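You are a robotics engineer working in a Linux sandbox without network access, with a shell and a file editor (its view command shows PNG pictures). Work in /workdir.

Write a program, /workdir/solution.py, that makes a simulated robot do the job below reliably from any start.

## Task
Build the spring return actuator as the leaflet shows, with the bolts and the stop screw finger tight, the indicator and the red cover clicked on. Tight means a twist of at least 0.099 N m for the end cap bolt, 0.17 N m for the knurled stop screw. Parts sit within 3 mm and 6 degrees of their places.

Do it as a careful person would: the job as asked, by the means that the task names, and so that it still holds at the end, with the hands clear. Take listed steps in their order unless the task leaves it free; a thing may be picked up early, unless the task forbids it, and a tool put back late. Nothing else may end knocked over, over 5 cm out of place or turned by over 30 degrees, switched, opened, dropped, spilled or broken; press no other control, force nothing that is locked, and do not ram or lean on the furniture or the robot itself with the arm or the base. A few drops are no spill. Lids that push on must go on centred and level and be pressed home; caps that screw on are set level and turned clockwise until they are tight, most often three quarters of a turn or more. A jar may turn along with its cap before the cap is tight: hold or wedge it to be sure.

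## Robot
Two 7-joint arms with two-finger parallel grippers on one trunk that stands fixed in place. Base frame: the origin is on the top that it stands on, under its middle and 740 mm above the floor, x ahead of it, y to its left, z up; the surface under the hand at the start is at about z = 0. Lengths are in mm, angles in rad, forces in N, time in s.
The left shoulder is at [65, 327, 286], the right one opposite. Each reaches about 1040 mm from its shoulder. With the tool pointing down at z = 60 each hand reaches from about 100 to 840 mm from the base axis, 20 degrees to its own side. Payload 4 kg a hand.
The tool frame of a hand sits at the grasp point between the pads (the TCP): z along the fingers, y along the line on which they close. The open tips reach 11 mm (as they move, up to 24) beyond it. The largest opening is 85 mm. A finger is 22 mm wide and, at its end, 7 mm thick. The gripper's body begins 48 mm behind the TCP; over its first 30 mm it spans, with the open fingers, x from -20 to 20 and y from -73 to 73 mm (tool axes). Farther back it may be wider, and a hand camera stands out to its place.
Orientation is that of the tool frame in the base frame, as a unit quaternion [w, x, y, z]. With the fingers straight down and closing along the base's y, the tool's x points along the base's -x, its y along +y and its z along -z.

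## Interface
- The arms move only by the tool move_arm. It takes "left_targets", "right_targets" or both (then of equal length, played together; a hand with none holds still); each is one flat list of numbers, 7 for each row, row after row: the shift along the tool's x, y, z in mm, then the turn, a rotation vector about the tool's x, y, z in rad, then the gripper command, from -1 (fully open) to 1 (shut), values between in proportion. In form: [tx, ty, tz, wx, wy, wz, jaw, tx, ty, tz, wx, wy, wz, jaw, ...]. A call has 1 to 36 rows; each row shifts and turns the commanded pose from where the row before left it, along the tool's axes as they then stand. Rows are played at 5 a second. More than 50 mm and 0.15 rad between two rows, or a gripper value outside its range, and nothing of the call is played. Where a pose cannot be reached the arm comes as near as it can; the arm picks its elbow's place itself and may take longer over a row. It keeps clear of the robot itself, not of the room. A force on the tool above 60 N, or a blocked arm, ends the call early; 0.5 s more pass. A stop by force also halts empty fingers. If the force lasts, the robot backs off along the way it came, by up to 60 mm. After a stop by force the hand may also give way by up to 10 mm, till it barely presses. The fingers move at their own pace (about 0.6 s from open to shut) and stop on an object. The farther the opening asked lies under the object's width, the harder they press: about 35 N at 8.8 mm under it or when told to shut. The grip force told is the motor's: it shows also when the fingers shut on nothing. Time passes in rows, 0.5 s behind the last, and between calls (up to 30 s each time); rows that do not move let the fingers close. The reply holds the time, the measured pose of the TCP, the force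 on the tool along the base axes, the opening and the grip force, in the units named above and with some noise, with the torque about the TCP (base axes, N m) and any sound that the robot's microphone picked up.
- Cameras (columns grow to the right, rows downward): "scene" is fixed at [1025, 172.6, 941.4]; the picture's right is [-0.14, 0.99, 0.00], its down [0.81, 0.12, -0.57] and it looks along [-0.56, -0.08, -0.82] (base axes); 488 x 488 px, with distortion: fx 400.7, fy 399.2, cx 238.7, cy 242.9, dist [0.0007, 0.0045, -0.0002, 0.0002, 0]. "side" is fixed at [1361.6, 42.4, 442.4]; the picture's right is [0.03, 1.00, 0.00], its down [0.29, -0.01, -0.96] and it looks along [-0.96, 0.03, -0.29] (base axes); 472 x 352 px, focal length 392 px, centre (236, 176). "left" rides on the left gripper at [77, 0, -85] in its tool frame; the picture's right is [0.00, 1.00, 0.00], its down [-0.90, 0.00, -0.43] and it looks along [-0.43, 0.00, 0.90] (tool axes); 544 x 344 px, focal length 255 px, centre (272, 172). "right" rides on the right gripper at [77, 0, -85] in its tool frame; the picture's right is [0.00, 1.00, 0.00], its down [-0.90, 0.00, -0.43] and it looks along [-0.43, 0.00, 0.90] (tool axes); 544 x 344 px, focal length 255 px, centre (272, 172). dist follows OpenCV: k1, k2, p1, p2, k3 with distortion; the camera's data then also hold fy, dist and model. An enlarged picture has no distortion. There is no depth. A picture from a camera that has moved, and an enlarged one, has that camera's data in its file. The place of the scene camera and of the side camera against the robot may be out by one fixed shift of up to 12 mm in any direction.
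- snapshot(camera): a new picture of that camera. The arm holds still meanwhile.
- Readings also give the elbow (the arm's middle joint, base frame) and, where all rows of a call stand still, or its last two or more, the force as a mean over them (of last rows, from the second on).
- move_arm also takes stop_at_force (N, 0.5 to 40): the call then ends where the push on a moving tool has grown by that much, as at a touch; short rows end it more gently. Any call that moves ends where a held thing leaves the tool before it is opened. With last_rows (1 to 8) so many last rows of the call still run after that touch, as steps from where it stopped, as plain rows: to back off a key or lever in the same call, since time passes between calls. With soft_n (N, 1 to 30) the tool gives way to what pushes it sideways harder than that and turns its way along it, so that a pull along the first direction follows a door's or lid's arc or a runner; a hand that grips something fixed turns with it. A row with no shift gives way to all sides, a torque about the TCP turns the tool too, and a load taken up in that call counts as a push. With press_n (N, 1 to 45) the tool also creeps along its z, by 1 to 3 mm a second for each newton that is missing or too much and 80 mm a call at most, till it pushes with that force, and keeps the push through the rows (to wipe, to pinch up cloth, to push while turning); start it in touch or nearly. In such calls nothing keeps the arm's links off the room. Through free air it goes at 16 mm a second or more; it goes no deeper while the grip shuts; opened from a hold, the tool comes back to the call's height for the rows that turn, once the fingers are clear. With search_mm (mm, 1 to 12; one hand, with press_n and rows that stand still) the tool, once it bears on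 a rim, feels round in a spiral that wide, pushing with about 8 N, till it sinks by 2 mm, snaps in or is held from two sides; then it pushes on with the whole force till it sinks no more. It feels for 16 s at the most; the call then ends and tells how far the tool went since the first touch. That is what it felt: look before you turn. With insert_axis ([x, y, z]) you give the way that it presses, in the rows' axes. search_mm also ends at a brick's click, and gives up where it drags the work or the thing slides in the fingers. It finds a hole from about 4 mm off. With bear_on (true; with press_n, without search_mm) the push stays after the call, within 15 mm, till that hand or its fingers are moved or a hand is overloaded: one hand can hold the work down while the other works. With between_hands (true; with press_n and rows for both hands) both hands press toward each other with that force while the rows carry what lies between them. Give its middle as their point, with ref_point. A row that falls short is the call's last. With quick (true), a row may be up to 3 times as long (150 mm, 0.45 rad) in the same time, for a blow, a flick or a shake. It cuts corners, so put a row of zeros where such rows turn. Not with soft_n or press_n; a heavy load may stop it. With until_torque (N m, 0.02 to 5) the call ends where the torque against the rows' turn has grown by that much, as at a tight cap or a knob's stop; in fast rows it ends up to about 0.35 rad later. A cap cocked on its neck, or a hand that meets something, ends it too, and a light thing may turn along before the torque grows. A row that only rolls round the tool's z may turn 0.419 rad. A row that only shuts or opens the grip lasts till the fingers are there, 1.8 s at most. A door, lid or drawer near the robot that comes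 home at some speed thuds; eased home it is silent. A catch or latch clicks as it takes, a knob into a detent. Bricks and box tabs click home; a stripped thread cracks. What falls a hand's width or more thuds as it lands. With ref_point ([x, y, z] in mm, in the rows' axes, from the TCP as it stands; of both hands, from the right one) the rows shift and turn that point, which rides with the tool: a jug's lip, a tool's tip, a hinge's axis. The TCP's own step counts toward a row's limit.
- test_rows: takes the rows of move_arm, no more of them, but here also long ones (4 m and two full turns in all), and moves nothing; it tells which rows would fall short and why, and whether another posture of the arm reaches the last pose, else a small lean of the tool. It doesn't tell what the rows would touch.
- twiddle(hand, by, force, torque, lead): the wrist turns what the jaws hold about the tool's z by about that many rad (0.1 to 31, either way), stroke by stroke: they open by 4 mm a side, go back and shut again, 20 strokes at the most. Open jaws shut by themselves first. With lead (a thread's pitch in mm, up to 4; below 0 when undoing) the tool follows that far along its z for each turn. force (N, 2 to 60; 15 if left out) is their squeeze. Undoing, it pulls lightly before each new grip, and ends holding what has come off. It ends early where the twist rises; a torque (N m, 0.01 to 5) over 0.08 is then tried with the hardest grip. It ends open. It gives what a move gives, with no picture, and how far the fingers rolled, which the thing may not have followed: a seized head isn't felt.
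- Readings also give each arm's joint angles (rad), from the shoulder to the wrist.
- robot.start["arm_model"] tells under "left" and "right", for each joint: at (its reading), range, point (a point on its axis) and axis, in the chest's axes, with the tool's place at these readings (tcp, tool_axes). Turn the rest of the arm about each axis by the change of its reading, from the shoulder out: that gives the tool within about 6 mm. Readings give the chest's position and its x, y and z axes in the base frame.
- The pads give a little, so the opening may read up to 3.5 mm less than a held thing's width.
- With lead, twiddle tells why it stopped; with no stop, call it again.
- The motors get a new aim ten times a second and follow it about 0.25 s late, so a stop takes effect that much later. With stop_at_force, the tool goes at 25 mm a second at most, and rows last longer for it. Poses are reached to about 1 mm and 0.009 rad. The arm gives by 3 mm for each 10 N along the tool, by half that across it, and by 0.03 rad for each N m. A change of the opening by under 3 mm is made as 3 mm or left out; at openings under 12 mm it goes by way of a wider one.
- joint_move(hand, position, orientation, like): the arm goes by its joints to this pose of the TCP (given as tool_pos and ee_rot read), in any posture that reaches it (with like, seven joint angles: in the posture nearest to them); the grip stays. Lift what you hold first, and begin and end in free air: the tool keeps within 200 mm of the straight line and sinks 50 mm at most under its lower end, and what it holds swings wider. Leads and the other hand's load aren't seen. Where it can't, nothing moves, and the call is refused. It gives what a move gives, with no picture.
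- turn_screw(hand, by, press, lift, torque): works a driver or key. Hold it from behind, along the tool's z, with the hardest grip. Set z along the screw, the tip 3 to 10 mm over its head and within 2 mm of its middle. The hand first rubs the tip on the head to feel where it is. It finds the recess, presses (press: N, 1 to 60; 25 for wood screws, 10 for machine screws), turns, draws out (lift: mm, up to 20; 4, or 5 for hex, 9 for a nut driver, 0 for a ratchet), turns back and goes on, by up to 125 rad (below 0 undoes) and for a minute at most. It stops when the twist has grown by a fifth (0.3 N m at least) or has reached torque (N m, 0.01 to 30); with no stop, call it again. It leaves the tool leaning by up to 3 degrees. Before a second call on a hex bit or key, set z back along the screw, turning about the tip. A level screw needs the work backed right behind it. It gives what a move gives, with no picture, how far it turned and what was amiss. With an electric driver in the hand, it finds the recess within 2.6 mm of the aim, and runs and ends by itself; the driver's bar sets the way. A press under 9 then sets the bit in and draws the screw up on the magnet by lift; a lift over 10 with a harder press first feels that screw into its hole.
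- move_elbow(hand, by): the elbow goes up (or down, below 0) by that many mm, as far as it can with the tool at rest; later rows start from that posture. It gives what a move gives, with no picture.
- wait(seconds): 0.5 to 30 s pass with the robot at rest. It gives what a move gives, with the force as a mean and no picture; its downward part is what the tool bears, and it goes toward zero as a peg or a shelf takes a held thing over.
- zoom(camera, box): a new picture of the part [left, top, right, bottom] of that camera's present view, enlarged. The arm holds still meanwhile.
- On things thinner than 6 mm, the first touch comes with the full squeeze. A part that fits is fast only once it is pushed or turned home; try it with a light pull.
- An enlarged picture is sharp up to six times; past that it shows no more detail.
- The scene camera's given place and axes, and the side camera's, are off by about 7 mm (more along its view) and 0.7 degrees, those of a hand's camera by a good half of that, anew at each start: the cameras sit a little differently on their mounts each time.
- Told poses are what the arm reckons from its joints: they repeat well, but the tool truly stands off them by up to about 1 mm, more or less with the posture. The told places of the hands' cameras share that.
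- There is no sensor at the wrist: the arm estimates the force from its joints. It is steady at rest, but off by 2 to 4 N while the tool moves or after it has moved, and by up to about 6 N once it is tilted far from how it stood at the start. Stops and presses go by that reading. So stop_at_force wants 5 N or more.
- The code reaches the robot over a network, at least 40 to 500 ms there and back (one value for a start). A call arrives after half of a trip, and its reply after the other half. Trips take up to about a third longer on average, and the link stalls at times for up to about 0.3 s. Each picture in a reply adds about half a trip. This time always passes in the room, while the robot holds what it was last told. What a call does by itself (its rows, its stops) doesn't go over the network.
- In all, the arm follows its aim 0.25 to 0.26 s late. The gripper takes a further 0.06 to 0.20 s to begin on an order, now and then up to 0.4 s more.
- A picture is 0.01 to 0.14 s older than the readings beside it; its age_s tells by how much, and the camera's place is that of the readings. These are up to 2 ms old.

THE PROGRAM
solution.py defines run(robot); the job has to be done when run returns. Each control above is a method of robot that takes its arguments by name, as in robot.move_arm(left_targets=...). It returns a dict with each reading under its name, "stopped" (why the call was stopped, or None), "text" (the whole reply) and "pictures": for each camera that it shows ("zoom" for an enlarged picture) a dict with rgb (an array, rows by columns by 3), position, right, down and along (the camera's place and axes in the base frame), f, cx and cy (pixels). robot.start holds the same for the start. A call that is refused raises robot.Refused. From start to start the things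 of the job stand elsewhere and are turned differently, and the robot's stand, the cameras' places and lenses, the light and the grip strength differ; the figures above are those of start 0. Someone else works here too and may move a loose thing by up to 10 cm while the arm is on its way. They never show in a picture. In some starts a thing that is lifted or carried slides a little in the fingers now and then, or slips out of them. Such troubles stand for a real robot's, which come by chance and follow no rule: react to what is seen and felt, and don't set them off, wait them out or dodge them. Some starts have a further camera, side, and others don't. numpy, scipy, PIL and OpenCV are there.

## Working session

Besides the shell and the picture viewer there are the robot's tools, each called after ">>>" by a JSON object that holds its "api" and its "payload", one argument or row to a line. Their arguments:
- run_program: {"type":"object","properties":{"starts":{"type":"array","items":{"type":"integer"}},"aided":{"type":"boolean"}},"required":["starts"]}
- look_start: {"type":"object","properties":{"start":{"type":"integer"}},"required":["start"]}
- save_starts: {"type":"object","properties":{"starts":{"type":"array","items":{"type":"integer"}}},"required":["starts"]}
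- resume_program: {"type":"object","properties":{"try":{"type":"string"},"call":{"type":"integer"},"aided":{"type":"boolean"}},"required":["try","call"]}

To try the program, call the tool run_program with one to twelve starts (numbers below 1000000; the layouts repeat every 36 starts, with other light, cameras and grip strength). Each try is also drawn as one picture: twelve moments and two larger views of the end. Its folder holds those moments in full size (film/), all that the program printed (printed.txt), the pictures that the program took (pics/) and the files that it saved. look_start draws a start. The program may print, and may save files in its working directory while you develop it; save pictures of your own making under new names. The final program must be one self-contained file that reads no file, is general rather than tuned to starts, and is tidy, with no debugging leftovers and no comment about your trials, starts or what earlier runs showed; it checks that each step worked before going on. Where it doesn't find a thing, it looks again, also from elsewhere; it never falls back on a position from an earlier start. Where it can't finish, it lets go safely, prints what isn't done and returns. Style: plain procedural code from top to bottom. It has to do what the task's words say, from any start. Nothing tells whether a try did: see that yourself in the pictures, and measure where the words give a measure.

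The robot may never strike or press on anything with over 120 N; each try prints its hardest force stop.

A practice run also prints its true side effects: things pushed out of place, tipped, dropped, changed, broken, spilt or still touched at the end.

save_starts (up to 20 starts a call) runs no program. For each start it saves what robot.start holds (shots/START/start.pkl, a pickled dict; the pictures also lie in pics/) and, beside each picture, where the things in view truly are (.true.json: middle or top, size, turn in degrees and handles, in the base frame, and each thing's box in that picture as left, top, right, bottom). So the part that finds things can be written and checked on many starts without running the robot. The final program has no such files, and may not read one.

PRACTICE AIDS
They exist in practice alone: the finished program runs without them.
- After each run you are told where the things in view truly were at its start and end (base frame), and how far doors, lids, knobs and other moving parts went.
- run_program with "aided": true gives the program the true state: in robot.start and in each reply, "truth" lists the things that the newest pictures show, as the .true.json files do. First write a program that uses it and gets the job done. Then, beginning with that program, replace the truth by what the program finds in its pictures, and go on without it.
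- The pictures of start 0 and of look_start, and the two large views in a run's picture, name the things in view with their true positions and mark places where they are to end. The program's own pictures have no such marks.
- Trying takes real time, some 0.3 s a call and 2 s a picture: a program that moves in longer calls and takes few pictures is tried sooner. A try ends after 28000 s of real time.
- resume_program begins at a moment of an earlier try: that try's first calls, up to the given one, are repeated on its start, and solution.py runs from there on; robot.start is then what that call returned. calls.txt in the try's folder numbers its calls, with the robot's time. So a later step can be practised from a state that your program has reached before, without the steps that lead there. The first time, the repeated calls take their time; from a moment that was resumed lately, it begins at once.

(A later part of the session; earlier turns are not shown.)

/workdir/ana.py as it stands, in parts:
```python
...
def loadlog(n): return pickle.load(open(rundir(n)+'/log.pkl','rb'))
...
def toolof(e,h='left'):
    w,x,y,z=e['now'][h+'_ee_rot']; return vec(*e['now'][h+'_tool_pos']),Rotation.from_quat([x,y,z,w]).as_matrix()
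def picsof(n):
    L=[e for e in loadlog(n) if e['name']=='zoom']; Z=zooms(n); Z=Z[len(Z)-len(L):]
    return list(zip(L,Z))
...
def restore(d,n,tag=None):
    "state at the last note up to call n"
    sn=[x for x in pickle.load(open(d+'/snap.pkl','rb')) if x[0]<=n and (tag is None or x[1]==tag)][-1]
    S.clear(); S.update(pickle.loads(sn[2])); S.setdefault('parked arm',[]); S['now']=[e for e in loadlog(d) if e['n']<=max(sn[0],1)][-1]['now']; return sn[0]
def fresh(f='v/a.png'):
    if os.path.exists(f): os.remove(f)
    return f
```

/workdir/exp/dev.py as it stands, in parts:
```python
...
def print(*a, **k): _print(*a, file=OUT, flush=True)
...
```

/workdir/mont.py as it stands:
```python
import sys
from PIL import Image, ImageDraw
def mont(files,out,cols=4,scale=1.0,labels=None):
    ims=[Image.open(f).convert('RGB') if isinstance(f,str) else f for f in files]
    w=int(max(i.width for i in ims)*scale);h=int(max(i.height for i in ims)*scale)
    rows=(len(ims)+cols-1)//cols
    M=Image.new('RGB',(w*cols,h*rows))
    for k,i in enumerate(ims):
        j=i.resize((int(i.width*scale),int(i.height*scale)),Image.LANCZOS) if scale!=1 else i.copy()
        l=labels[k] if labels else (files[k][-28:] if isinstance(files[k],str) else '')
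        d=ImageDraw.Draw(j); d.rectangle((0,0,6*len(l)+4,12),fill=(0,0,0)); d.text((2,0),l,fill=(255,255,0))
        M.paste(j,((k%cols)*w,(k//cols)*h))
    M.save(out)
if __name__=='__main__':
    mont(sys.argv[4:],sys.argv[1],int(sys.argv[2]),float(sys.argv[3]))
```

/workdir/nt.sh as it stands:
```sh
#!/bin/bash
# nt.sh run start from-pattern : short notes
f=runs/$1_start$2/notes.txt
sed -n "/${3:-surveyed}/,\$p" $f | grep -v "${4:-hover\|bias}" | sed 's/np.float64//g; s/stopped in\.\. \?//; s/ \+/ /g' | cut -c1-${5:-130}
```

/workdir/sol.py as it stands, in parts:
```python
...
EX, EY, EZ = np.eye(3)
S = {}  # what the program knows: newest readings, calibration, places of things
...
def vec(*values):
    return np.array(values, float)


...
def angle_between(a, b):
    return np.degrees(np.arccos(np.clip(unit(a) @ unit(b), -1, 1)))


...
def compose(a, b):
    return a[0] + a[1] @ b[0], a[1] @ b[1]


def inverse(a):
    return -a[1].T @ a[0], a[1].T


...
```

```bash
cd /workdir; for s in 9 13; do echo == $s; ./nt.sh 017 $s "grasp bush" | head -60; done
```

```text
== 9
[87 t=159] grasp bush ((80, 8, 1.9, 180, 0), (2.9), 47.4)
[99 t=176] slide bush [-1.24 0. -0. ] [ 0. 0.47 -0. ] 0.56 0.58
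[101 t=180] guarded bush 8.70 the force on the tool changed
[102 t=182] pressed 1.00 None
[110 t=193] measured bush [ 0.62 -0.33 3.91] [-0.1 0.14 -0. ] 0.46
[114 t=201] pushed 2.90 1.47
[115 t=203] pushed on 1.84 [ 15.3 -17.2 -2.4]
[122 t=211] measured bush [ 1.47 -0.25 3.69] [ 0.19 0.13 -0. ] 0.46
[126 t=218] pushed 3.05 1.47
[127 t=221] pushed on 1.84 [ 14.9 -15.9 -3.8]
[134 t=229] measured bush [ 0.84 -0.22 2.83] [-0.34 -0.04 0. ] 0.52
[138 t=236] pushed 2.90 1.47
[139 t=239] pushed on 1.70 [ 16.5 -15.3 -2.9]
[146 t=247] measured bush [1.84 0.08 3.1 ] [ 0.11 -0.4 -0. ] 0.51
[150 t=254] pushed 2.69 1.47
[151 t=256] pushed on 1.70 [ 13.7 -17.9 -3.7]
[158 t=265] measured bush [ 1.27 -0.28 2.78] [-0.3 -0.1 -0. ] 0.53
[162 t=269] not there bush B[ 0.35 -49.88 101.18] T90.0 z@-92 x@-44.6 0.51
[210 t=334] not there bush B[-137.2 345.38 15.81] T90.0 z@155 x@155.0 0.24
[242 t=382] not there bush B[-136.18 349.32 23.12] T89.9 z@71 x@162.0 0.18
[257 t=420] not there bush B[-119.25 356.94 22.74] T90.0 z@22 x@-157.5 0.15
Stopped: no bush was found.
Not done: bush, collar, indicator, piston, springs, seal, end cap, bolts, washer, stop screw, cover.
real 612 cpu 117
== 13
[86 t=173] grasp bush ((80, 8, 1.9, 180, 0), (2.8), 47.4)
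[98 t=191] slide bush [ 0.03 -0. 0.09] [ 0. 0.28 -0. ] 0.54 0.61
[100 t=196] guarded bush 8.20 the force on the tool changed
[101 t=198] pressed 3.70 None
[102 t=215] searched 1.70 None
[110 t=226] measured bush [-2.3 0.46 1.46] [ 0.48 -0.02 0. ] 0.50
[115 t=234] inspected collar B[ 269.87 -134.91 20.59] T91.5 z@-92 x@-92.0 0.59 0.70
[115 t=234] grasp collar ((90, 5, -3.1, 180, 0), (3.8), 37.4)
[128 t=258] slide collar [-2.25 0.01 0.35] [ 0.01 3.45 -0. ] 0.57 0.52
[130 t=262] guarded collar 7.20 the force on the tool changed 
[131 t=268] searched 0.60 it sank and bears again, or is
[139 t=281] measured collar [-1.09 0.05 1.43] [-0.03 -0.23 -0. ] 0.55
[143 t=287] told apart 0.24 2
[143 t=287] inspected indicator B[ 324.54 -135.55 24.81] T90.0 z@-90 x@-0.4 0.77 0.74
[143 t=287] grasp indicator ((90, 5, -7, 180, 90), (0.3), 51.4)
[155 t=307] slide indicator [0.02 0.14 0.23] [-0. 0. 0.24] 0.96 0.89
[157 t=310] guarded indicator 2.30 the force on the tool changed 
 !! [158] move_arm ['heard: snap'] None
[158 t=312] pressed -6.40 heard: snap None
 !! [161] move_arm [] stopped in row 1 (left hand): the force on the tool passed its limit at 60 N (the readings are from after th
Trying again: a move was cut short (stopped in row 1 (left hand): the force on the tool passed its limit at 60 N (the readings are
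[168 t=326] told apart 0.14 2
[170 t=330] told apart 0.14 3
[173 t=334] told apart 0.15 4
[176 t=338] told apart 0.15 5
[180 t=346] told apart 0.13 6
[182 t=351] told apart 0.13 7
[182 t=351] inspected indicator B[ -0.33 -75.06 101.17] T90.0 z@-89 x@-179.3 0.46 0.43
[182 t=351] grasp indicator ((90, 5, -7, 180, 285), (0.7), 51.4)
 !! [191] move_arm [] stopped in row 4 (left hand): the held thing left the tool; the commanded pose is now the measured one
Trying again: a move was cut short (stopped in row 4 (left hand): the held thing left the tool; the commanded pose is now the meas
 !! [195] move_arm [] stopped in row 2 (left hand): the force on the tool passed its limit at 72 N (the readings are from after th
Trying again: a move was cut short (stopped in row 2 (left hand): the force on the tool passed its limit at 72 N (the readings are
 !! [198] move_arm [] stopped in row 3 (left hand): the force on the tool passed its limit at 89 N (the readings are from after th
Trying again: a move was cut short (stopped in row 3 (left hand): the force on the tool passed its limit at 89 N (the readings are
 !! [201] move_arm [] stopped in row 3 (left hand): the force on the tool passed its limit at 89 N (the readings are from after th
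Trying again: a move was cut short (stopped in row 3 (left hand): the force on the tool passed its limit at 89 N (the readings are
 !! [204] move_arm [] stopped in row 3 (left hand): the force on the tool passed its limit at 87 N (the readings are from after th
Trying again: a move was cut short (stopped in row 3 (left hand): the force on the tool passed its limit at 87 N (the readings are
 !! [207] move_arm [] stopped in row 3 (left hand): the force on the tool passed its limit at 85 N (the readings are from after th
Trying again: a move was cut short (stopped in row 3 (left hand): the force on the tool passed its limit at 85 N (the readings are
 !! [210] move_arm [] stopped in row 3 (left hand): the force on the tool passed its limit at 60 N (the readings are from after th
Trying again: a move was cut short (stopped in row 3 (left hand): the force on the tool passed its limit at 60 N (the readings are
Stopped: the indicator could not be fitted.
Not done: indicator, piston, springs, seal, end cap, bolts, washer, stop screw, cover.
real 546 cpu 91
```

```bash
cd /workdir; for s in 3; do echo == $s; ./nt.sh 017 $s "grasp piston" "hover\|bias\|inspected\|slide" 170; done
```

```text
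== 3
[172 t=320] grasp piston ((20, 2.5, 2, 0, 330), (5.1), 30)
[187 t=359] guarded piston 0.40 None
[188 t=362] pressed -1.00 None
[195 t=371] measured piston [ 0.13 -0.2 -0.19] [ 0.1 0.05 -0.03] 0.79
[200 t=380] grasp spring ((0, 0, 8, 0, 330), (0.3), 29.6)
[215 t=409] guarded spring -0.90 None
[222 t=419] measured spring [-0.05 -0.04 -0.78] [ 0.21 0.26 -0. ] 0.92
[227 t=428] grasp spring ((0, 0, 8, 0, 210), (0.2), 29.6)
[242 t=453] guarded spring -0.40 None
[249 t=464] measured spring [ 0.05 0.17 -1.14] [ 0.23 -0.47 -0. ] 0.92
[256 t=474] grasp spring ((0, 2.5, 8, 180, 90), (1.2), 29.6)
[272 t=498] guarded spring -1.10 None
[279 t=508] measured spring [ 0.18 -0.82 -0.62] [ 0.41 -0.01 0. ] 0.93
[285 t=519] grasp spring ((0, 2.5, 8, 0, 0), (3.7), 29.6)
[302 t=555] guarded spring -0.20 None
[310 t=568] measured spring [ 0.64 0.17 -0.5 ] [ 0.12 0.14 -0. ] 0.95
[316 t=577] grasp spring ((0, 0, 8, 0, 240), (1.3), 29.6)
[332 t=610] guarded spring -0.60 None
[340 t=622] measured spring [ 0.03 -0.48 -0.94] [ 0.31 -0.16 -0. ] 0.93
[345 t=631] grasp spring ((0, 0, 8, 0, 210), (1.7), 29.6)
[360 t=668] guarded spring -1.10 None
[368 t=680] measured spring [-0.22 -0.56 -0.56] [ 0.21 -0.17 0. ] 0.89
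[373 t=688] grasp seal ((15, 0, -2.8, 0, 180), (4.7), 18.6)
[387 t=720] guarded seal 0.70 None
[395 t=731] measured seal [ 0.41 -1.04 3.27] [-0.04 -0.83 -0. ] 0.90
[399 t=742] pushed 1.75 0.00
[400 t=745] pushed on -1.25 [-3.5 2.5 24.9]
 !! [401] move_arm [] stopped in row 2 (left hand): the held thing left the tool; the commanded pose is now the measured one
[407 t=753] measured seal [-0.01 -0.38 -0.19] [-0.06 -0.32 -0. ] 0.96
[412 t=761] grasp end cap ((0, 0, 38.5, 0, 285), (0.4), 43.6)
[427 t=790] guarded end cap 0.20 None
[428 t=792] pressed -2.60 None
[435 t=804] measured end cap [-0.12 -0.74 0. ] [-0.06 -0.02 -0.22] 0.74
[441 t=815] grasp bolt ((0, 0, -1.5, 0, 270), (0.2), 27)
[456 t=840] guarded bolt -0.70 the force on the tool changed
[463 t=851] measured bolt [0.03 0.44 6.38] [ 0.18 -0.02 0.36] 0.67
[469 t=860] grasp bolt ((0, 0, -1.5, 0, 270), (0.2), 27)
[484 t=886] guarded bolt -1.10 None
[491 t=896] measured bolt [ 0.08 -0.25 6.3 ] [0.28 0.05 0.01] 0.73
[496 t=906] grasp bolt ((0, 0, -1.5, 0, 270), (0.2), 27)
[511 t=933] guarded bolt -0.90 None
[519 t=945] measured bolt [-0.18 -0.1 6.31] [ 0.16 0.06 -0.36] 0.70
[524 t=953] grasp bolt ((0, 0, -1.5, 0, 330), (0.1), 27)
[539 t=976] guarded bolt -1.00 None
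[546 t=986] measured bolt [-0.01 0.36 6.09] [ 0.04 0.42 -0.57] 0.65
[555 t=1066] twiddled 1.79 ['chest axes: [[1.0, 0.0, 0.0], [0.0, 1.0, 0.0], [0.0, 0.0, 1.0]]', 'fingers rolled: 17.628', 'strokes: 6']
[556 t=1136] twiddled -1.31 ['chest axes: [[1.0, 0.0, 0.0], [0.0, 1.0, 0.0], [0.0, 0.0, 1.0]]', 'fingers rolled: 15.708', 'strokes: 6']
[557 t=1173] twiddled -2.61 ['fingers rolled: 3.822', 'strokes: 4', 'stopped: the twist at the wrist rose to the torque asked for']
[565 t=1185] measured bolt [ 0.08 0.34 -1.15] [0.25 0.13 5.99] 0.83
[574 t=1261] twiddled 1.59 ['chest axes: [[1.0, 0.0, 0.0], [0.0, 1.0, 0.0], [0.0, 0.0, 1.0]]', 'fingers rolled: 17.453', 'strokes: 6']
[575 t=1331] twiddled -0.81 ['chest axes: [[1.0, 0.0, 0.0], [0.0, 1.0, 0.0], [0.0, 0.0, 1.0]]', 'fingers rolled: 15.708', 'strokes: 6']
[576 t=1368] twiddled -1.51 ['fingers rolled: 3.822', 'strokes: 4', 'stopped: the twist at the wrist rose to the torque asked for']
[584 t=1379] measured bolt [ 0.03 -0.12 -1.12] [ 0.1 0.11 12. ] 0.87
[593 t=1452] twiddled 2.69 ['chest axes: [[1.0, 0.0, 0.0], [0.0, 1.0, 0.0], [0.0, 0.0, 1.0]]', 'fingers rolled: 16.406', 'strokes: 6']
[594 t=1512] twiddled -0.31 ['chest axes: [[1.0, 0.0, 0.0], [0.0, 1.0, 0.0], [0.0, 0.0, 1.0]]', 'fingers rolled: 13.788', 'strokes: 5']
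[595 t=1560] twiddled -0.71 ['fingers rolled: 6.964', 'strokes: 5', 'stopped: the twist at the wrist rose to the torque asked for']
[603 t=1573] measured bolt [-0.21 0.07 -1.19] [0.29 0.09 8.6 ] 0.79
[613 t=1650] twiddled 2.59 ['chest axes: [[1.0, 0.0, 0.0], [0.0, 1.0, 0.0], [0.0, 0.0, 1.0]]', 'fingers rolled: 17.453', 'strokes: 6']
[614 t=1720] twiddled -0.91 ['chest axes: [[1.0, 0.0, 0.0], [0.0, 1.0, 0.0], [0.0, 0.0, 1.0]]', 'fingers rolled: 15.882', 'strokes: 6']
[615 t=1756] twiddled -2.41 ['fingers rolled: 4.102', 'strokes: 4', 'stopped: the twist at the wrist rose to the torque asked for']
[622 t=1767] measured bolt [-0.07 0.32 -0.96] [ 0.08 0.09 10.57] 0.81
[629 t=1778] grasp washer ((0, 0, -2.8, 0, 270), (1.2), 34.6)
[645 t=1804] guarded washer -0.10 the force on the tool changed 
[652 t=1814] measured washer [-0.11 -0.1 -0.61] [ 0.54 0.01 -0. ] 0.95
[658 t=1831] grasp stop screw None
[658 t=1831] set up stop screw (110, 2.5, 0, 180, 0) B[-179.82 11.52 10.8 ] T90.0 z@165 x@159.8 1.67
[683 t=1897] grasp stop screw ((70, 2.5, -5, 0, 0), (6.6), 35.6)
[699 t=1940] guarded stop screw -0.20 the force on the tool changed 
[708 t=1953] measured stop screw [ 0.21 -0.33 8.43] [ 0.17 -0.23 -0. ] 0.66
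[717 t=2030] twiddled 4.13 ['chest axes: [[1.0, 0.0, 0.0], [0.0, 1.0, 0.0], [0.0, 0.0, 1.0]]', 'fingers rolled: 17.453', 'strokes: 6']
[718 t=2101] twiddled 0.93 ['chest axes: [[1.0, 0.0, 0.0], [0.0, 1.0, 0.0], [0.0, 0.0, 1.0]]', 'fingers rolled: 15.708', 'strokes: 6']
[719 t=2139] twiddled 0.23 ['fingers rolled: 4.468', 'strokes: 4', 'stopped: the twist at the wrist rose to the torque asked for']
[726 t=2150] measured stop screw [ 0.04 0.16 -0.37] [ 0.3 -0.13 -0. ] 0.71
[732 t=2159] grasp cover ((0, 0, 7, 0, 270), (0.6), 41.8)
[747 t=2182] guarded cover 0.60 None
 !! [748] move_arm ['heard: snap'] None
[748 t=2184] pressed -9.30 heard: snap None
 !! [749] move_arm ['heard: pop'] None
[756 t=2196] measured cover [ 0.96 -1.6 2.25] [-0.3 -0.16 -0. ] 0.63
[760 t=2205] pushed 0.15 0.00
 !! [761] move_arm ['heard: snap'] None
[761 t=2207] pushed on -1.45 heard: snapheard: popheard: snap [-10.1 4.2 45.7]
[768 t=2217] measured cover [-0.07 -0.5 2.6 ] [ 0.35 -0.11 0. ] 0.68
[772 t=2226] pushed -0.95 0.00
[773 t=2229] pushed on -1.45 heard: snapheard: popheard: snap [-8.9 3.6 44.4]
[780 t=2238] measured cover [-0.2 -0.55 2.05] [ 0.3 -0.14 -0. ] 0.66
[784 t=2247] pushed -0.95 0.00
[785 t=2250] pushed on -1.35 heard: snapheard: popheard: snap [-8.6 4.7 44.8]
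[792 t=2259] measured cover [-0.18 -0.39 2.33] [ 0.31 -0.11 -0. ] 0.68
[796 t=2268] pushed -0.85 0.00
[797 t=2271] pushed on -1.35 heard: snapheard: popheard: snap [-9.6 4.2 46.9]
[804 t=2280] measured cover [ 0.02 -0.72 2.58] [ 0.28 -0.08 0. ] 0.66
[808 t=2285] not there cover B[ -0.29 -0.5 209.21] T5.5 z@5 x@14.8 0.66
Stopped: no cover was found.
Not done: cover.
real 2214 cpu 230
```

```bash
cd /workdir; cat ana.py truth.py | head -120
```

```text
import pickle,json,glob,os,numpy as np,cv2
from PIL import Image
import sol
from sol import *
np.set_printoptions(precision=2, suppress=True, linewidth=200)
def rundir(n,start=None): return sorted(glob.glob(f'/workdir/runs/{n:03d}_*'))[0] if isinstance(n,int) else n
def loadlog(n): return pickle.load(open(rundir(n)+'/log.pkl','rb'))
def zooms(n): return sorted(glob.glob(rundir(n)+'/pics/*_zoom.png'),key=lambda f:int(os.path.basename(f).split('_')[0]))
def loadpic(f):
    p={k:(np.array(v) if isinstance(v,list) else v) for k,v in json.load(open(f[:-4]+'.json')).items()}
    p['rgb']=np.array(Image.open(f).convert('RGB')); return p
def toolof(e,h='left'):
    w,x,y,z=e['now'][h+'_ee_rot']; return vec(*e['now'][h+'_tool_pos']),Rotation.from_quat([x,y,z,w]).as_matrix()
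def picsof(n):
    L=[e for e in loadlog(n) if e['name']=='zoom']; Z=zooms(n); Z=Z[len(Z)-len(L):]
    return list(zip(L,Z))
def draw(pic,items,k=2,crop=None,color=(0,255,0),blockers=()):
    im=cv2.resize(np.clip(pic['rgb'],0,255).astype(np.uint8),None,fx=k,fy=k,interpolation=cv2.INTER_CUBIC)
    for form,pose in items:
        p,t=outline(form,pose,pic,blockers)
        if len(p)==0: continue
        uv=(project(pic,p@pose[1].T+pose[0])+0.5)*k-0.5
        for u,v in uv: cv2.circle(im,(int(round(u*16)),int(round(v*16))),12,color,-1,cv2.LINE_AA,4)
    if crop: im=im[crop[1]*k:crop[3]*k,crop[0]*k:crop[2]*k]
    return Image.fromarray(im)
def ortho(pic,pose,lo,hi,ppm,z=0,grid=5):
    "rectified view of plane z in the frame pose, with ticks"
    xs=np.arange(lo[0],hi[0],1/ppm); ys=np.arange(hi[1],lo[1],-1/ppm)
    P=np.dstack([*np.meshgrid(xs,ys),np.full((len(ys),len(xs)),z)])
    im=np.clip(sample(pic['rgb'],project(pic,P@pose[1].T+pose[0])),0,255).astype(np.uint8).copy()
    for x in np.arange(np.ceil(lo[0]/grid)*grid,hi[0],grid):
        u=int(round((x-lo[0])*ppm))
        for y in np.arange(np.ceil(lo[1]/grid)*grid,hi[1],grid):
            v=int(round((hi[1]-y)*ppm)); cv2.circle(im,(u,v),1,(255,0,255),-1)
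            if u<grid*ppm and y%(2*grid)==0: cv2.putText(im,f'{y:g}',(0,v),0,0.4,(0,255,0))
        if x%(2*grid)==0: cv2.putText(im,f'{x:g}',(u-8,im.shape[0]-3),0,0.4,(0,255,0))
    return Image.fromarray(im)
from mont import mont
def pic0(run,name):
    x=np.load('/workdir/cal0.npy'); return picture(loadpic(f'{rundir(run)}/pics/{name:03d}_zoom.png'),x[5:])
B0=(vec(364.87,201.35,0),about(EZ,45))
def inB(p,R=np.eye(3)): return compose(B0,(vec(*p),R))
def tri(pics,uvs):
    A=np.zeros((3,3)); b=np.zeros(3)
    for p,uv in zip(pics,uvs):
        d=unit(rays(p,uv)); M=np.eye(3)-np.outer(d,d); A+=M; b+=M@p['at']
    X=np.linalg.solve(A,b); return X
def toB(X): return (np.asarray(X)-B0[0])@B0[1]
def rzmap(pics,c,rs,zs,form=None,pose=None):
    a=np.linspace(0,2*np.pi,72,endpoint=False); out=np.zeros((len(zs),len(rs)))
    T=np.column_stack([-np.sin(a),np.cos(a),0*a])
    for i,z in enumerate(zs):
        X=np.stack([c[0]+rs[:,None]*np.cos(a),c[1]+rs[:,None]*np.sin(a),np.full((len(rs),72),z)],-1).reshape(-1,3)
        for p in pics:
            uv,n,_=traced(p,(np.zeros(3),np.eye(3)),X,np.tile(T,(len(rs),1)))
            out[i]+=np.maximum(agreement(p,uv,n,1),0).reshape(len(rs),72).mean(1)/len(pics)
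    mx=ndimage.maximum_filter(out,(9,5)); pk=sorted([(round(out[i,j],2),round(float(rs[j]),1),round(float(zs[i]),1)) for i,j in zip(*np.nonzero(out==mx))],reverse=True)
    return [tuple(map(float,p)) for p in pk[:10]]
def runpics(d,err=np.zeros(6),lo=0,hi=10**9):
    out={}
    for e,f in picsof(d):
        if lo<=e['n']<=hi: out[e['n']]=picture(loadpic(f),err,[(hand_form(round(e['now']['left_width'])),toolof(e))])
    return out
def restore(d,n,tag=None):
    "state at the last note up to call n"
    sn=[x for x in pickle.load(open(d+'/snap.pkl','rb')) if x[0]<=n and (tag is None or x[1]==tag)][-1]
    S.clear(); S.update(pickle.loads(sn[2])); S.setdefault('parked arm',[]); S['now']=[e for e in loadlog(d) if e['n']<=max(sn[0],1)][-1]['now']; return sn[0]
def fresh(f='v/a.png'):
    if os.path.exists(f): os.remove(f)
    return f
import json,glob,numpy as np
def truth(s):
    T={}
    for f in glob.glob(f'/workdir/shots/{s}/pics/*.true.json'):
        for t in json.load(open(f))['things']: T[(t['name'],tuple(t['centre']))]=t
    T=list(T.values()); p=[t for t in T if t['name']=='actuator pinion'][0]
    a=np.radians(45);R=np.array([[np.cos(a),np.sin(a)],[-np.sin(a),np.cos(a)]])
    o=np.array(p['centre'][:2])-R.T@(160,-135)
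    for t in T: t['B']=R@(np.array(t['centre'][:2])-o)
    return o,T
if __name__=='__main__':
  for s in range(20):
    o,T=truth(s)
    print(s,o.round(),' '.join(f"({t['B'][0]:.0f},{t['B'][1]:.0f},{t['centre'][2]:.0f}{'' if t['tilt']==0 else ' T%d'%t['tilt']})" for t in T if 'spring' in t['name']), '|',' '.join(f"{t['name'][9:12]}({t['B'][0]:.0f},{t['B'][1]:.0f},{t['centre'][2]:.0f} y{t['yaw']-45:.0f} T{t['tilt']})" for t in T if t['name'] in('actuator piston','actuator end cap')))
  print(set(t['name'] for s in range(20) for t in truth(s)[1]))
```

```bash
cd /workdir; for s in 17 6 8; do echo == $s; ./nt.sh 017 $s "grasp washer" "hover\|bias\|inspected\|slide\|twiddled" 150; done; grep -h "!!\|Trying" runs/017_start{6,8,17}/notes.txt | cut -c1-170
```

```text
== 17
[654 t=1804] grasp washer ((0, 0, -2.8, 180, 90), (1.2), 34.6)
[670 t=1829] guarded washer -0.90 None
[677 t=1840] measured washer [ 0.23 -0.03 -0.66] [ 0.54 -0.46 -0. ] 0.63
[683 t=1852] grasp stop screw None
[683 t=1852] set up stop screw (90, 5, 0, 180, 0) B[-178.82 11.31 10.8 ] T90.0 z@-75 x@45.2 1.72
[708 t=1922] grasp stop screw ((60, 2.5, -5, 0, 0), (6.4), 35.6)
[725 t=1962] guarded stop screw 1.00 the force on the tool changed 
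[734 t=1974] measured stop screw [-0.14 0.01 8.51] [-0.02 -0.01 0. ] 0.67
[752 t=2169] measured stop screw [ 0.17 0.38 -0.21] [0.59 0.09 0. ] 0.78
[758 t=2180] grasp cover ((0, 0, 7, 0, 315), (0.7), 41.8)
[773 t=2205] guarded cover 1.00 the force on the tool changed 
 !! [774] move_arm ['heard: snap'] None
[774 t=2207] pressed -9.80 heard: snap None
 !! [775] move_arm ['heard: pop'] None
[782 t=2218] measured cover [ 1.77 -1.97 2.16] [ 0.22 -0.36 -0. ] 0.62
[786 t=2226] pushed -0.16 0.00
 !! [787] move_arm ['heard: snap'] None
[787 t=2229] pushed on -1.56 heard: snapheard: popheard: snap [-11. 4.5 44. ]
[794 t=2238] measured cover [ 0.46 -0.15 2.76] [ 0.1 -0.03 0. ] 0.62
[798 t=2246] pushed -1.26 0.00
[799 t=2249] pushed on -1.76 heard: snapheard: popheard: snap [-9.2 4.7 44.8]
[806 t=2258] measured cover [ 0.42 -0.07 2.68] [ 0.08 -0.01 -0. ] 0.65
[810 t=2267] pushed -1.06 0.00
[811 t=2269] pushed on -1.56 heard: snapheard: popheard: snap [-9.6 3.7 45. ]
[818 t=2278] measured cover [ 0.35 -0.27 2.57] [ 0.02 -0.09 -0. ] 0.65
[822 t=2287] pushed -1.16 0.00
[823 t=2289] pushed on -1.66 heard: snapheard: popheard: snap [-10.8 6. 45.8]
[830 t=2298] measured cover [ 0.81 -0.31 2.61] [ 0.07 -0.02 0. ] 0.62
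[834 t=2304] not there cover B[ 0.29 0.01 207.11] T0.7 z@158 x@-60.0 0.00
Stopped: no cover was found.
Not done: cover.
real 2318 cpu 271
== 6
[832 t=2130] grasp washer ((0, -2, -2.8, 0, 270), (2.1), 34.6)
[847 t=2156] guarded washer -0.80 None
[854 t=2165] measured washer [ 0.08 -1.61 2.09] [ 0.09 -0.03 -0. ] 0.69
[882 t=2196] grasp stop screw ((70, 5, 0, 0, 0), (5.6), 35.6)
[899 t=2230] guarded stop screw 13.80 the force on the tool changed 
[900 t=2237] searched -0.50 it sank and bears again, or is
[909 t=2250] measured stop screw [0.06 0.69 8.67] [-0.31 -0.08 0. ] 0.70
[926 t=2442] measured stop screw [-0.12 0.36 -0.22] [-0.29 0.12 -0. ] 0.69
[933 t=2454] grasp cover ((0, 0, 7, 0, 45), (2.4), 41.8)
[949 t=2486] guarded cover 9.10 the force on the tool changed 
[950 t=2492] searched -9.80 it sank and bears again, or is
 !! [951] move_arm ['heard: snap'] None
[957 t=2505] measured cover [0.65 0.37 1.58] [ 0.1 -0.13 0. ] 0.66
The actuator is built.
real 2440 cpu 333
== 8
[644 t=1787] grasp washer ((0, 0, -2.8, 0, 270), (1.2), 34.6)
[660 t=1810] guarded washer -0.90 None
[667 t=1820] measured washer [ 0.05 0.59 -0.75] [ 0.76 0.17 -0. ] 0.96
[672 t=1829] grasp stop screw ((60, 2.5, -5, 0, 0), (6.2), 35.6)
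[689 t=1864] guarded stop screw 18.40 the force on the tool changed 
[690 t=1870] searched -0.90 it sank and bears again, or is
[698 t=1882] measured stop screw [-0.62 -0.46 8.31] [ 0.03 -0.14 0. ] 0.61
[715 t=2075] measured stop screw [-0.58 0.12 -0.16] [ 0.01 -0.1 -0. ] 0.67
[720 t=2084] grasp cover ((0, 0, 7, 0, 0), (0.8), 41.8)
[736 t=2114] guarded cover 9.10 the force on the tool changed 
[737 t=2118] searched -9.50 it sank and bears again, or is
 !! [738] move_arm ['heard: snap'] None
[744 t=2127] measured cover [ 0.52 -0.03 2.04] [ 0.15 0.21 -0. ] 0.69
[748 t=2135] pushed -1.53 0.00
[749 t=2137] pushed on -2.03 heard: snap [-11.5 3.2 46.8]
[756 t=2147] measured cover [ 1.77 -1.26 0.81] [-0.09 -0.3 -0. ] 0.64
The actuator is built.
real 2046 cpu 225
Trying again: the bush did not go in.
Trying again: the bush can't be gripped where it lies.
   !! [289] move_arm [] stopped in row 1 (left hand): the force on the tool passed its limit at 62 N (the readings are from after the stop); the commanded pose is now the
   !! [301] move_arm [] stopped in row 8 (left hand): the arm was blocked; the commanded pose is now the measured one
   !! [314] move_arm [] stopped in row 8 (left hand): the arm was blocked; the commanded pose is now the measured one
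   !! [584] move_arm [] stopped in row 2 (left hand): the held thing left the tool; the commanded pose is now the measured one
   !! [951] move_arm ['heard: snap'] None
   !! [157] move_arm ['heard: snap'] None
   !! [402] move_arm [] stopped in row 2 (left hand): the held thing left the tool; the commanded pose is now the measured one
   !! [738] move_arm ['heard: snap'] None
   !! [159] move_arm ['heard: snap'] None
   !! [414] move_arm [] stopped in row 2 (left hand): the held thing left the tool; the commanded pose is now the measured one
   !! [774] move_arm ['heard: snap'] None
   !! [775] move_arm ['heard: pop'] None
   !! [787] move_arm ['heard: snap'] None
```

```bash
cd /workdir; cat > lg.py <<'E'
import sys
from ana import *
# lg.py run start lo hi [name pattern] : calls with tool pose in B, force, truth
d=f'/workdir/runs/{sys.argv[1]}_start{sys.argv[2]}'; lo,hi=int(sys.argv[3]),int(sys.argv[4]); pat=sys.argv[5:] 
restore(d,10**9); B=S['body']['pose']; last=None
for e in loadlog(d):
    if not lo<=e['n']<=hi: continue
    p,R=compose(inverse(B),toolof(e)); a=e['args']
    o={k:v for k,v in a.items() if k in('stop_at_force','press_n','search_mm')}
    tr=''
    for t in (e['truth'] or {}).get('things',[]) if isinstance(e['truth'],dict) else (e['truth'] or []):
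        if any(x in t['name'] for x in pat):
            c=(vec(*t['centre'])-B[0])@B[1]
            if np.hypot(*c[:2])<150 or len(pat)>1: tr+=f" {t['name'][-6:]}{np.round(c,1).tolist()} y{t['yaw']-45:.0f} T{t['tilt']}"
    if e['name']=='zoom':
        if tr and tr!=last: print(e['n'],'zoom',tr); last=tr
        continue
    if e['name']=='joint_move': continue
    print(e['n'],f"{e['now']['clock']:.0f}",e['name'][:4],np.round(p,1).tolist(),f"L{angle_between(R[:,2],-EZ):.0f}",'w',e['now']['left_width'],'F',np.round(vec(*e['now']['left_ft_force'])@B[1]).astype(int).tolist(),*[f'{k[:2]}{v}' for k,v in o.items()],(e['stopped'] or '')[30:70],*[l for l in e['text'].split('\n') if l.startswith('heard')])
E
python3 lg.py 017 3 744 770 cover; python3 lg.py 017 8 740 770 cover
```

```text
744 2178 move [0.1, -0.5, 270.7] L0 w 27.6 F [-1, -2, 2] 
746 2180 move [-0.3, -0.1, 257.6] L0 w 27.6 F [0, -2, 1] 
747 2182 move [-0.1, -0.7, 238.8] L0 w 27.6 F [-1, 0, 8] st9 
748 2184 move [0.2, -1.7, 228.9] L1 w 27.2 F [-1, 5, 41] pr42  heard: snap
749 2186 move [0.1, -1.3, 230.1] L1 w 34.4 F [0, -3, 1]  heard: pop
750 2188 move [-0.3, 0.3, 253.7] L0 w 34.4 F [0, -2, 0] 
751 2189 move [0.2, -0.0, 283.7] L0 w 34.4 F [1, -2, 0] 
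753 2193 move [-0.2, -19.6, 270.4] L20 w 85.1 F [-1, -2, 0] 
757 2199 move [15.2, -11.0, 270.4] L20 w 0.0 F [-1, -2, 0] 
759 2203 move [-0.1, -0.2, 265.4] L0 w 0.0 F [0, -1, 1] 
760 2205 move [-0.3, -0.1, 248.9] L0 w 0.0 F [-1, 0, 6] st12 
761 2207 move [-0.3, -0.0, 247.3] L0 w 0.0 F [-4, 10, 46] pr45  heard: snap
762 2208 move [-0.1, -0.0, 247.8] L0 w 0.0 F [0, -1, 6] 
763 2210 move [0.2, 0.1, 275.8] L0 w 0.0 F [1, -2, 0] 
765 2213 move [-8.2, 14.6, 280.0] L10 w 84.7 F [1, -2, 0] 
769 2219 move [17.3, 0.3, 279.9] L20 w 0.0 F [0, -2, 0] 
741 2124 move [18.3, 0.3, 270.1] L20 w 85.0 F [-1, -1, 0] 
745 2130 move [-7.7, 14.6, 270.2] L10 w 0.0 F [-1, -2, 0] 
747 2133 move [-0.8, -0.1, 265.3] L0 w 0.0 F [-3, 0, 0] 
748 2135 move [-0.2, -0.4, 247.2] L0 w 0.0 F [-2, 0, 5] st12 
749 2137 move [-0.5, -0.4, 246.7] L0 w 0.0 F [-6, 10, 47] pr45 
750 2138 move [-0.5, -0.6, 247.2] L0 w 0.0 F [-2, 0, 6] 
751 2140 move [-0.1, -0.5, 275.9] L0 w 0.0 F [-2, -2, -2] 
753 2143 move [8.2, -15.5, 279.8] L20 w 84.7 F [-1, -1, 0] 
```

```bash
cd /workdir; python3 - <<'E'
from ana import *
L=loadlog('runs/017_start3')
e=[e for e in L if e['name']=='zoom' and e['n']>750][0]
print(type(e['truth'])); print(str(e['truth'])[:900])
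print([t['name'] for t in e['truth']])
E
ls runs/017_start3 runs/017_start3/film; tail -c 1500 runs/017_start3/printed.txt
```

```text
<class 'list'>
[{'name': 'actuator pinion', 'centre': [410.0, 156.0, 100.0], 'size': [26.0, 26.0, 122.0], 'yaw': 45.0, 'tilt': 90, 'foot_top_z': [87.0, 112.0]}, {'name': 'pinion bush', 'centre': [433.0, 133.0, 100.0], 'size': [33.0, 33.0, 22.0], 'yaw': 45.0, 'tilt': 90, 'foot_top_z': [83.0, 117.0]}, {'name': 'thrust collar', 'centre': [443.0, 122.0, 99.0], 'size': [29.0, 29.0, 8.0], 'yaw': 45.0, 'tilt': 90, 'foot_top_z': [84.0, 114.0]}, {'name': 'actuator piston', 'centre': [400.0, 166.0, 125.0], 'size': [74.0, 74.0, 83.0], 'yaw': 45.0, 'tilt': 0, 'foot_top_z': [83.0, 166.0]}, {'name': 'return spring', 'centre': [394.0, 190.0, 163.0], 'size': [16.0, 16.0, 38.0], 'yaw': 55.0, 'tilt': 0, 'foot_top_z': [144.0, 182.0]}, {'name': 'return spring', 'centre': [417.0, 184.0, 163.0], 'size': [16.0, 16.0, 38.0], 'yaw': 84.0, 'tilt': 0, 'foot_top_z': [144.0, 182.0]}, {'name': 'return spring', 'centre': [382.0, 148
['actuator pinion', 'pinion bush', 'thrust collar', 'actuator piston', 'return spring', 'return spring', 'return spring', 'return spring', 'return spring', 'return spring', 'end cap seal', 'actuator end cap', 'sealing washer', 'indicator cap', 'end cap bolt', 'end cap bolt']
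runs/017_start3:
calls.txt
film
film.png
log.pkl
notes.txt
pics
printed.txt
snap.pkl
solution.py

runs/017_start3/film:
00_0s.png
01_55s.png
02_130s.png
03_206s.png
04_330s.png
05_510s.png
06_700s.png
07_961s.png
08_1261s.png
09_1650s.png
10_1953s.png
11_2374s.png
Not done: cover.
```

```bash
cd /workdir; cat > vw.py <<'E'
import sys
from ana import *
# vw.py run start cols scale n1 n2 ... : montage of zoom pictures by call number (or a-b)
d=f'/workdir/runs/{sys.argv[1]}_start{sys.argv[2]}'; cols=int(sys.argv[3]); sc=float(sys.argv[4])
P={e['n']:f for e,f in picsof(d)}; ns=[]
for a in sys.argv[5:]:
    lo,hi=(a.split('-')*2)[:2]; ns+=[n for n in P if int(lo)<=n<=int(hi)]
ims=[Image.open(P[n]).convert('RGB') for n in ns]; w,h=[int(x*sc) for x in ims[0].size]
M=np.zeros((h*-(-len(ims)//cols),w*cols,3),np.uint8)
for k,(n,im) in enumerate(zip(ns,ims)):
    t=np.array(im.resize((w,h),Image.LANCZOS)).copy(); cv2.putText(t,str(n),(3,14),0,0.5,(0,255,0)); M[k//cols*h:k//cols*h+h,k%cols*w:k%cols*w+w]=t
Image.fromarray(M).save(fresh()); print(ns)
E
python3 vw.py 017 3 3 0.8 745-780
```

```text
[745, 754, 756, 766, 768, 778, 780]
```

View /workdir/v/a.png

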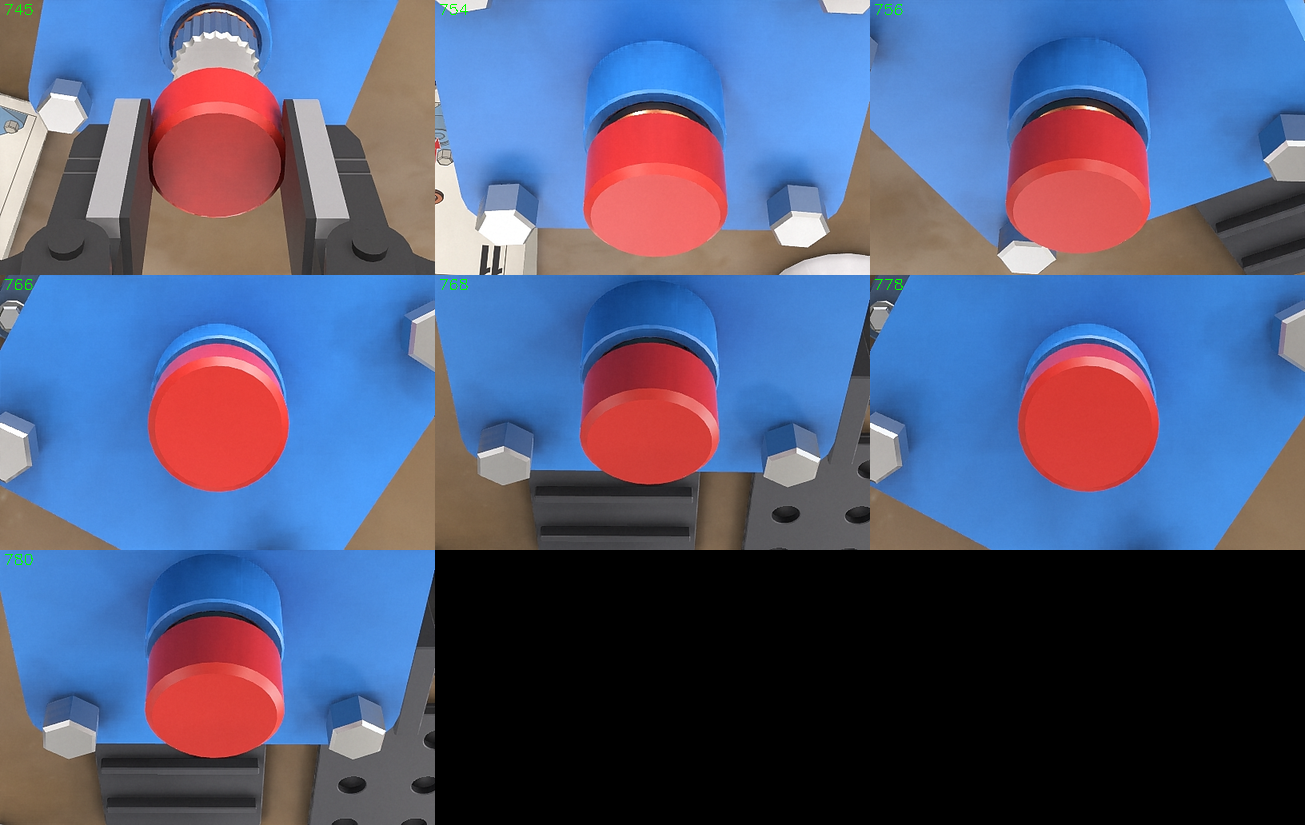

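```bash
cd /workdir; python3 lg.py 017 13 154 166 indic; python3 lg.py 017 13 186 200; echo; ./nt.sh 017 6 "grasp bush" "hover\|bias" 150 | head -42
```

```text
155 zoom  or cap[-0.3, -103.2, 99.7] y0 T91
156 308 move [-0.2, -94.1, 119.0] L0 w 37.1 F [1, -1, 0] 
157 310 move [0.2, -79.5, 118.2] L0 w 37.1 F [1, -2, 0] st9 the force on the tool changed by as much
158 312 move [-0.2, -69.8, 121.8] L3 w 37.1 F [-1, -31, -6] pr42  heard: snap
159 314 move [-0.9, -63.1, 122.6] L0 w 42.1 F [0, -29, -1] 
160 315 move [-0.9, -59.2, 155.0] L1 w 42.9 F [1, -29, -24] 
161 317 move [-1.2, -58.8, 166.8] L2 w 43.7 F [1, -2, 0] the force on the tool passed its limit a
162 318 move [-1.1, -57.5, 196.8] L2 w 43.7 F [-1, -1, -1] 
164 321 move [-0.1, -88.6, 170.3] L20 w 43.7 F [1, -1, -1] 
165 323 move [-0.2, -88.4, 170.4] L20 w 84.6 F [1, -1, -1] 
166 zoom  or cap[-0.2, -74.9, 99.7] y0 T90
186 362 move [2.1, -79.9, 143.9] L3 w 51.9 F [0, 0, 1] 
188 364 move [0.8, -79.7, 118.6] L3 w 51.9 F [2, 0, 2] st10 
189 366 move [0.7, -79.6, 118.9] L3 w 37.4 F [2, 0, 2] 
191 368 move [0.7, -79.2, 169.0] L3 w 26.5 F [2, 0, 1] the held thing left the tool; the comman
192 369 move [2.1, -79.2, 199.2] L3 w 0.0 F [1, -1, -1] 
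193 371 move [2.3, -78.8, 229.2] L3 w 0.0 F [1, -1, -1] 
195 374 move [0.4, -97.0, 137.3] L20 w 0.0 F [0, -1, 4] the force on the tool passed its limit a
196 375 move [0.5, -106.9, 164.2] L20 w 0.0 F [0, 0, 0] 
198 378 move [-0.5, -95.9, 137.4] L21 w 0.0 F [-1, 0, 4] the force on the tool passed its limit a
199 379 move [-0.1, -106.1, 164.8] L20 w 0.0 F [0, -1, -1] 

[110 t=194] grasp bush ((80, 5, 1.9, 180, 0), (3.2), 47.4)
[122 t=211] slide bush [ 0.16 -0. 0.14] [ 0. 1.54 -0. ] 0.53 0.59
[124 t=215] guarded bush 9.40 the force on the tool changed
[125 t=218] pressed 5.10 None
[126 t=234] searched 4.00 None
[131 t=240] slide bush [ 0.51 -0. 0.13] [ 0. 1.3 -0. ] 0.58 0.59
[133 t=244] guarded bush 11.60 the force on the tool changed
[134 t=252] searched 4.60 it sank and bears again, or is
[139 t=258] slide bush [-0.09 0. -0.01] [-0. -1.99 0. ] 0.38 0.59
[141 t=261] guarded bush 33.20 the force on the tool changed 
[142 t=265] searched 4.70 it sank and bears again, or is
Trying again: the bush did not go in.
[156 t=284] inspected bush B[ 218.92 -153.22 17.3 ] T180.0 z@106 x@-44.5 0.44 0.46
[156 t=284] grasp bush None
Trying again: the bush can't be gripped where it lies.
[162 t=316] inspected bush B[ 218.67 -153.92 17.35] T180.0 z@-73 x@-44.6 0.42 0.42
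[162 t=316] grasp bush None
[162 t=316] set up bush (130, 8, -5.5, 0, 225) B[-150.28 9.9 16.7 ] T90.0 z@15 x@-75.1 10.01
[189 t=375] inspected bush B[-152.84 13.25 17.64] T90.0 z@17 x@-73.3 0.56 0.56
[189 t=375] grasp bush ((80, 8, 1.9, 0, 0), (4.8), 47.4)
[203 t=407] slide bush [ 1.93 0. -0.09] [ 0. -0.43 0. ] 0.67 0.60
[205 t=411] guarded bush 6.00 the force on the tool changed
[206 t=414] pressed 1.30 None
[214 t=428] measured bush [ 0.45 -0.42 2.72] [-0.37 0.62 -0. ] 0.51
[218 t=434] pushed 1.42 1.49
[219 t=437] pushed on 0.08 [ 18.4 -16.4 -4.2]
[226 t=445] measured bush [1.04 0.34 1.74] [-0.22 -0.25 -0. ] 0.49
[231 t=452] inspected collar B[ 269.88 -134.43 21.03] T91.4 z@-92 x@-93.3 0.57 0.69
[231 t=452] grasp collar ((90, 5, -3.1, 180, 0), (3.5), 43.4)
[244 t=474] slide collar [-0.34 0. -0.03] [-0. -3.13 -0. ] 0.58 0.51
[246 t=477] guarded collar 1.80 None
[247 t=479] pressed 0.80 None
[255 t=492] measured collar [-0.3 0.31 1.04] [ 0.18 -0.38 -0. ] 0.55
[259 t=498] told apart 0.03 2
[262 t=505] told apart 0.03 3
[267 t=516] told apart 0.03 4
[270 t=520] told apart 0.03 5
[273 t=530] told apart 0.03 6
[273 t=530] inspected indicator B[ 323.31 -135.09 24.51] T90.0 z@-91 x@178.8 0.58 0.57
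[273 t=530] grasp indicator ((90, 5, -7, 180, 285), (0.6), 51.4)
[285 t=548] slide indicator [-0.04 0.15 -0. ] [-0. -0. 0.18] 0.59 0.59
[287 t=551] guarded indicator 1.80 None
```

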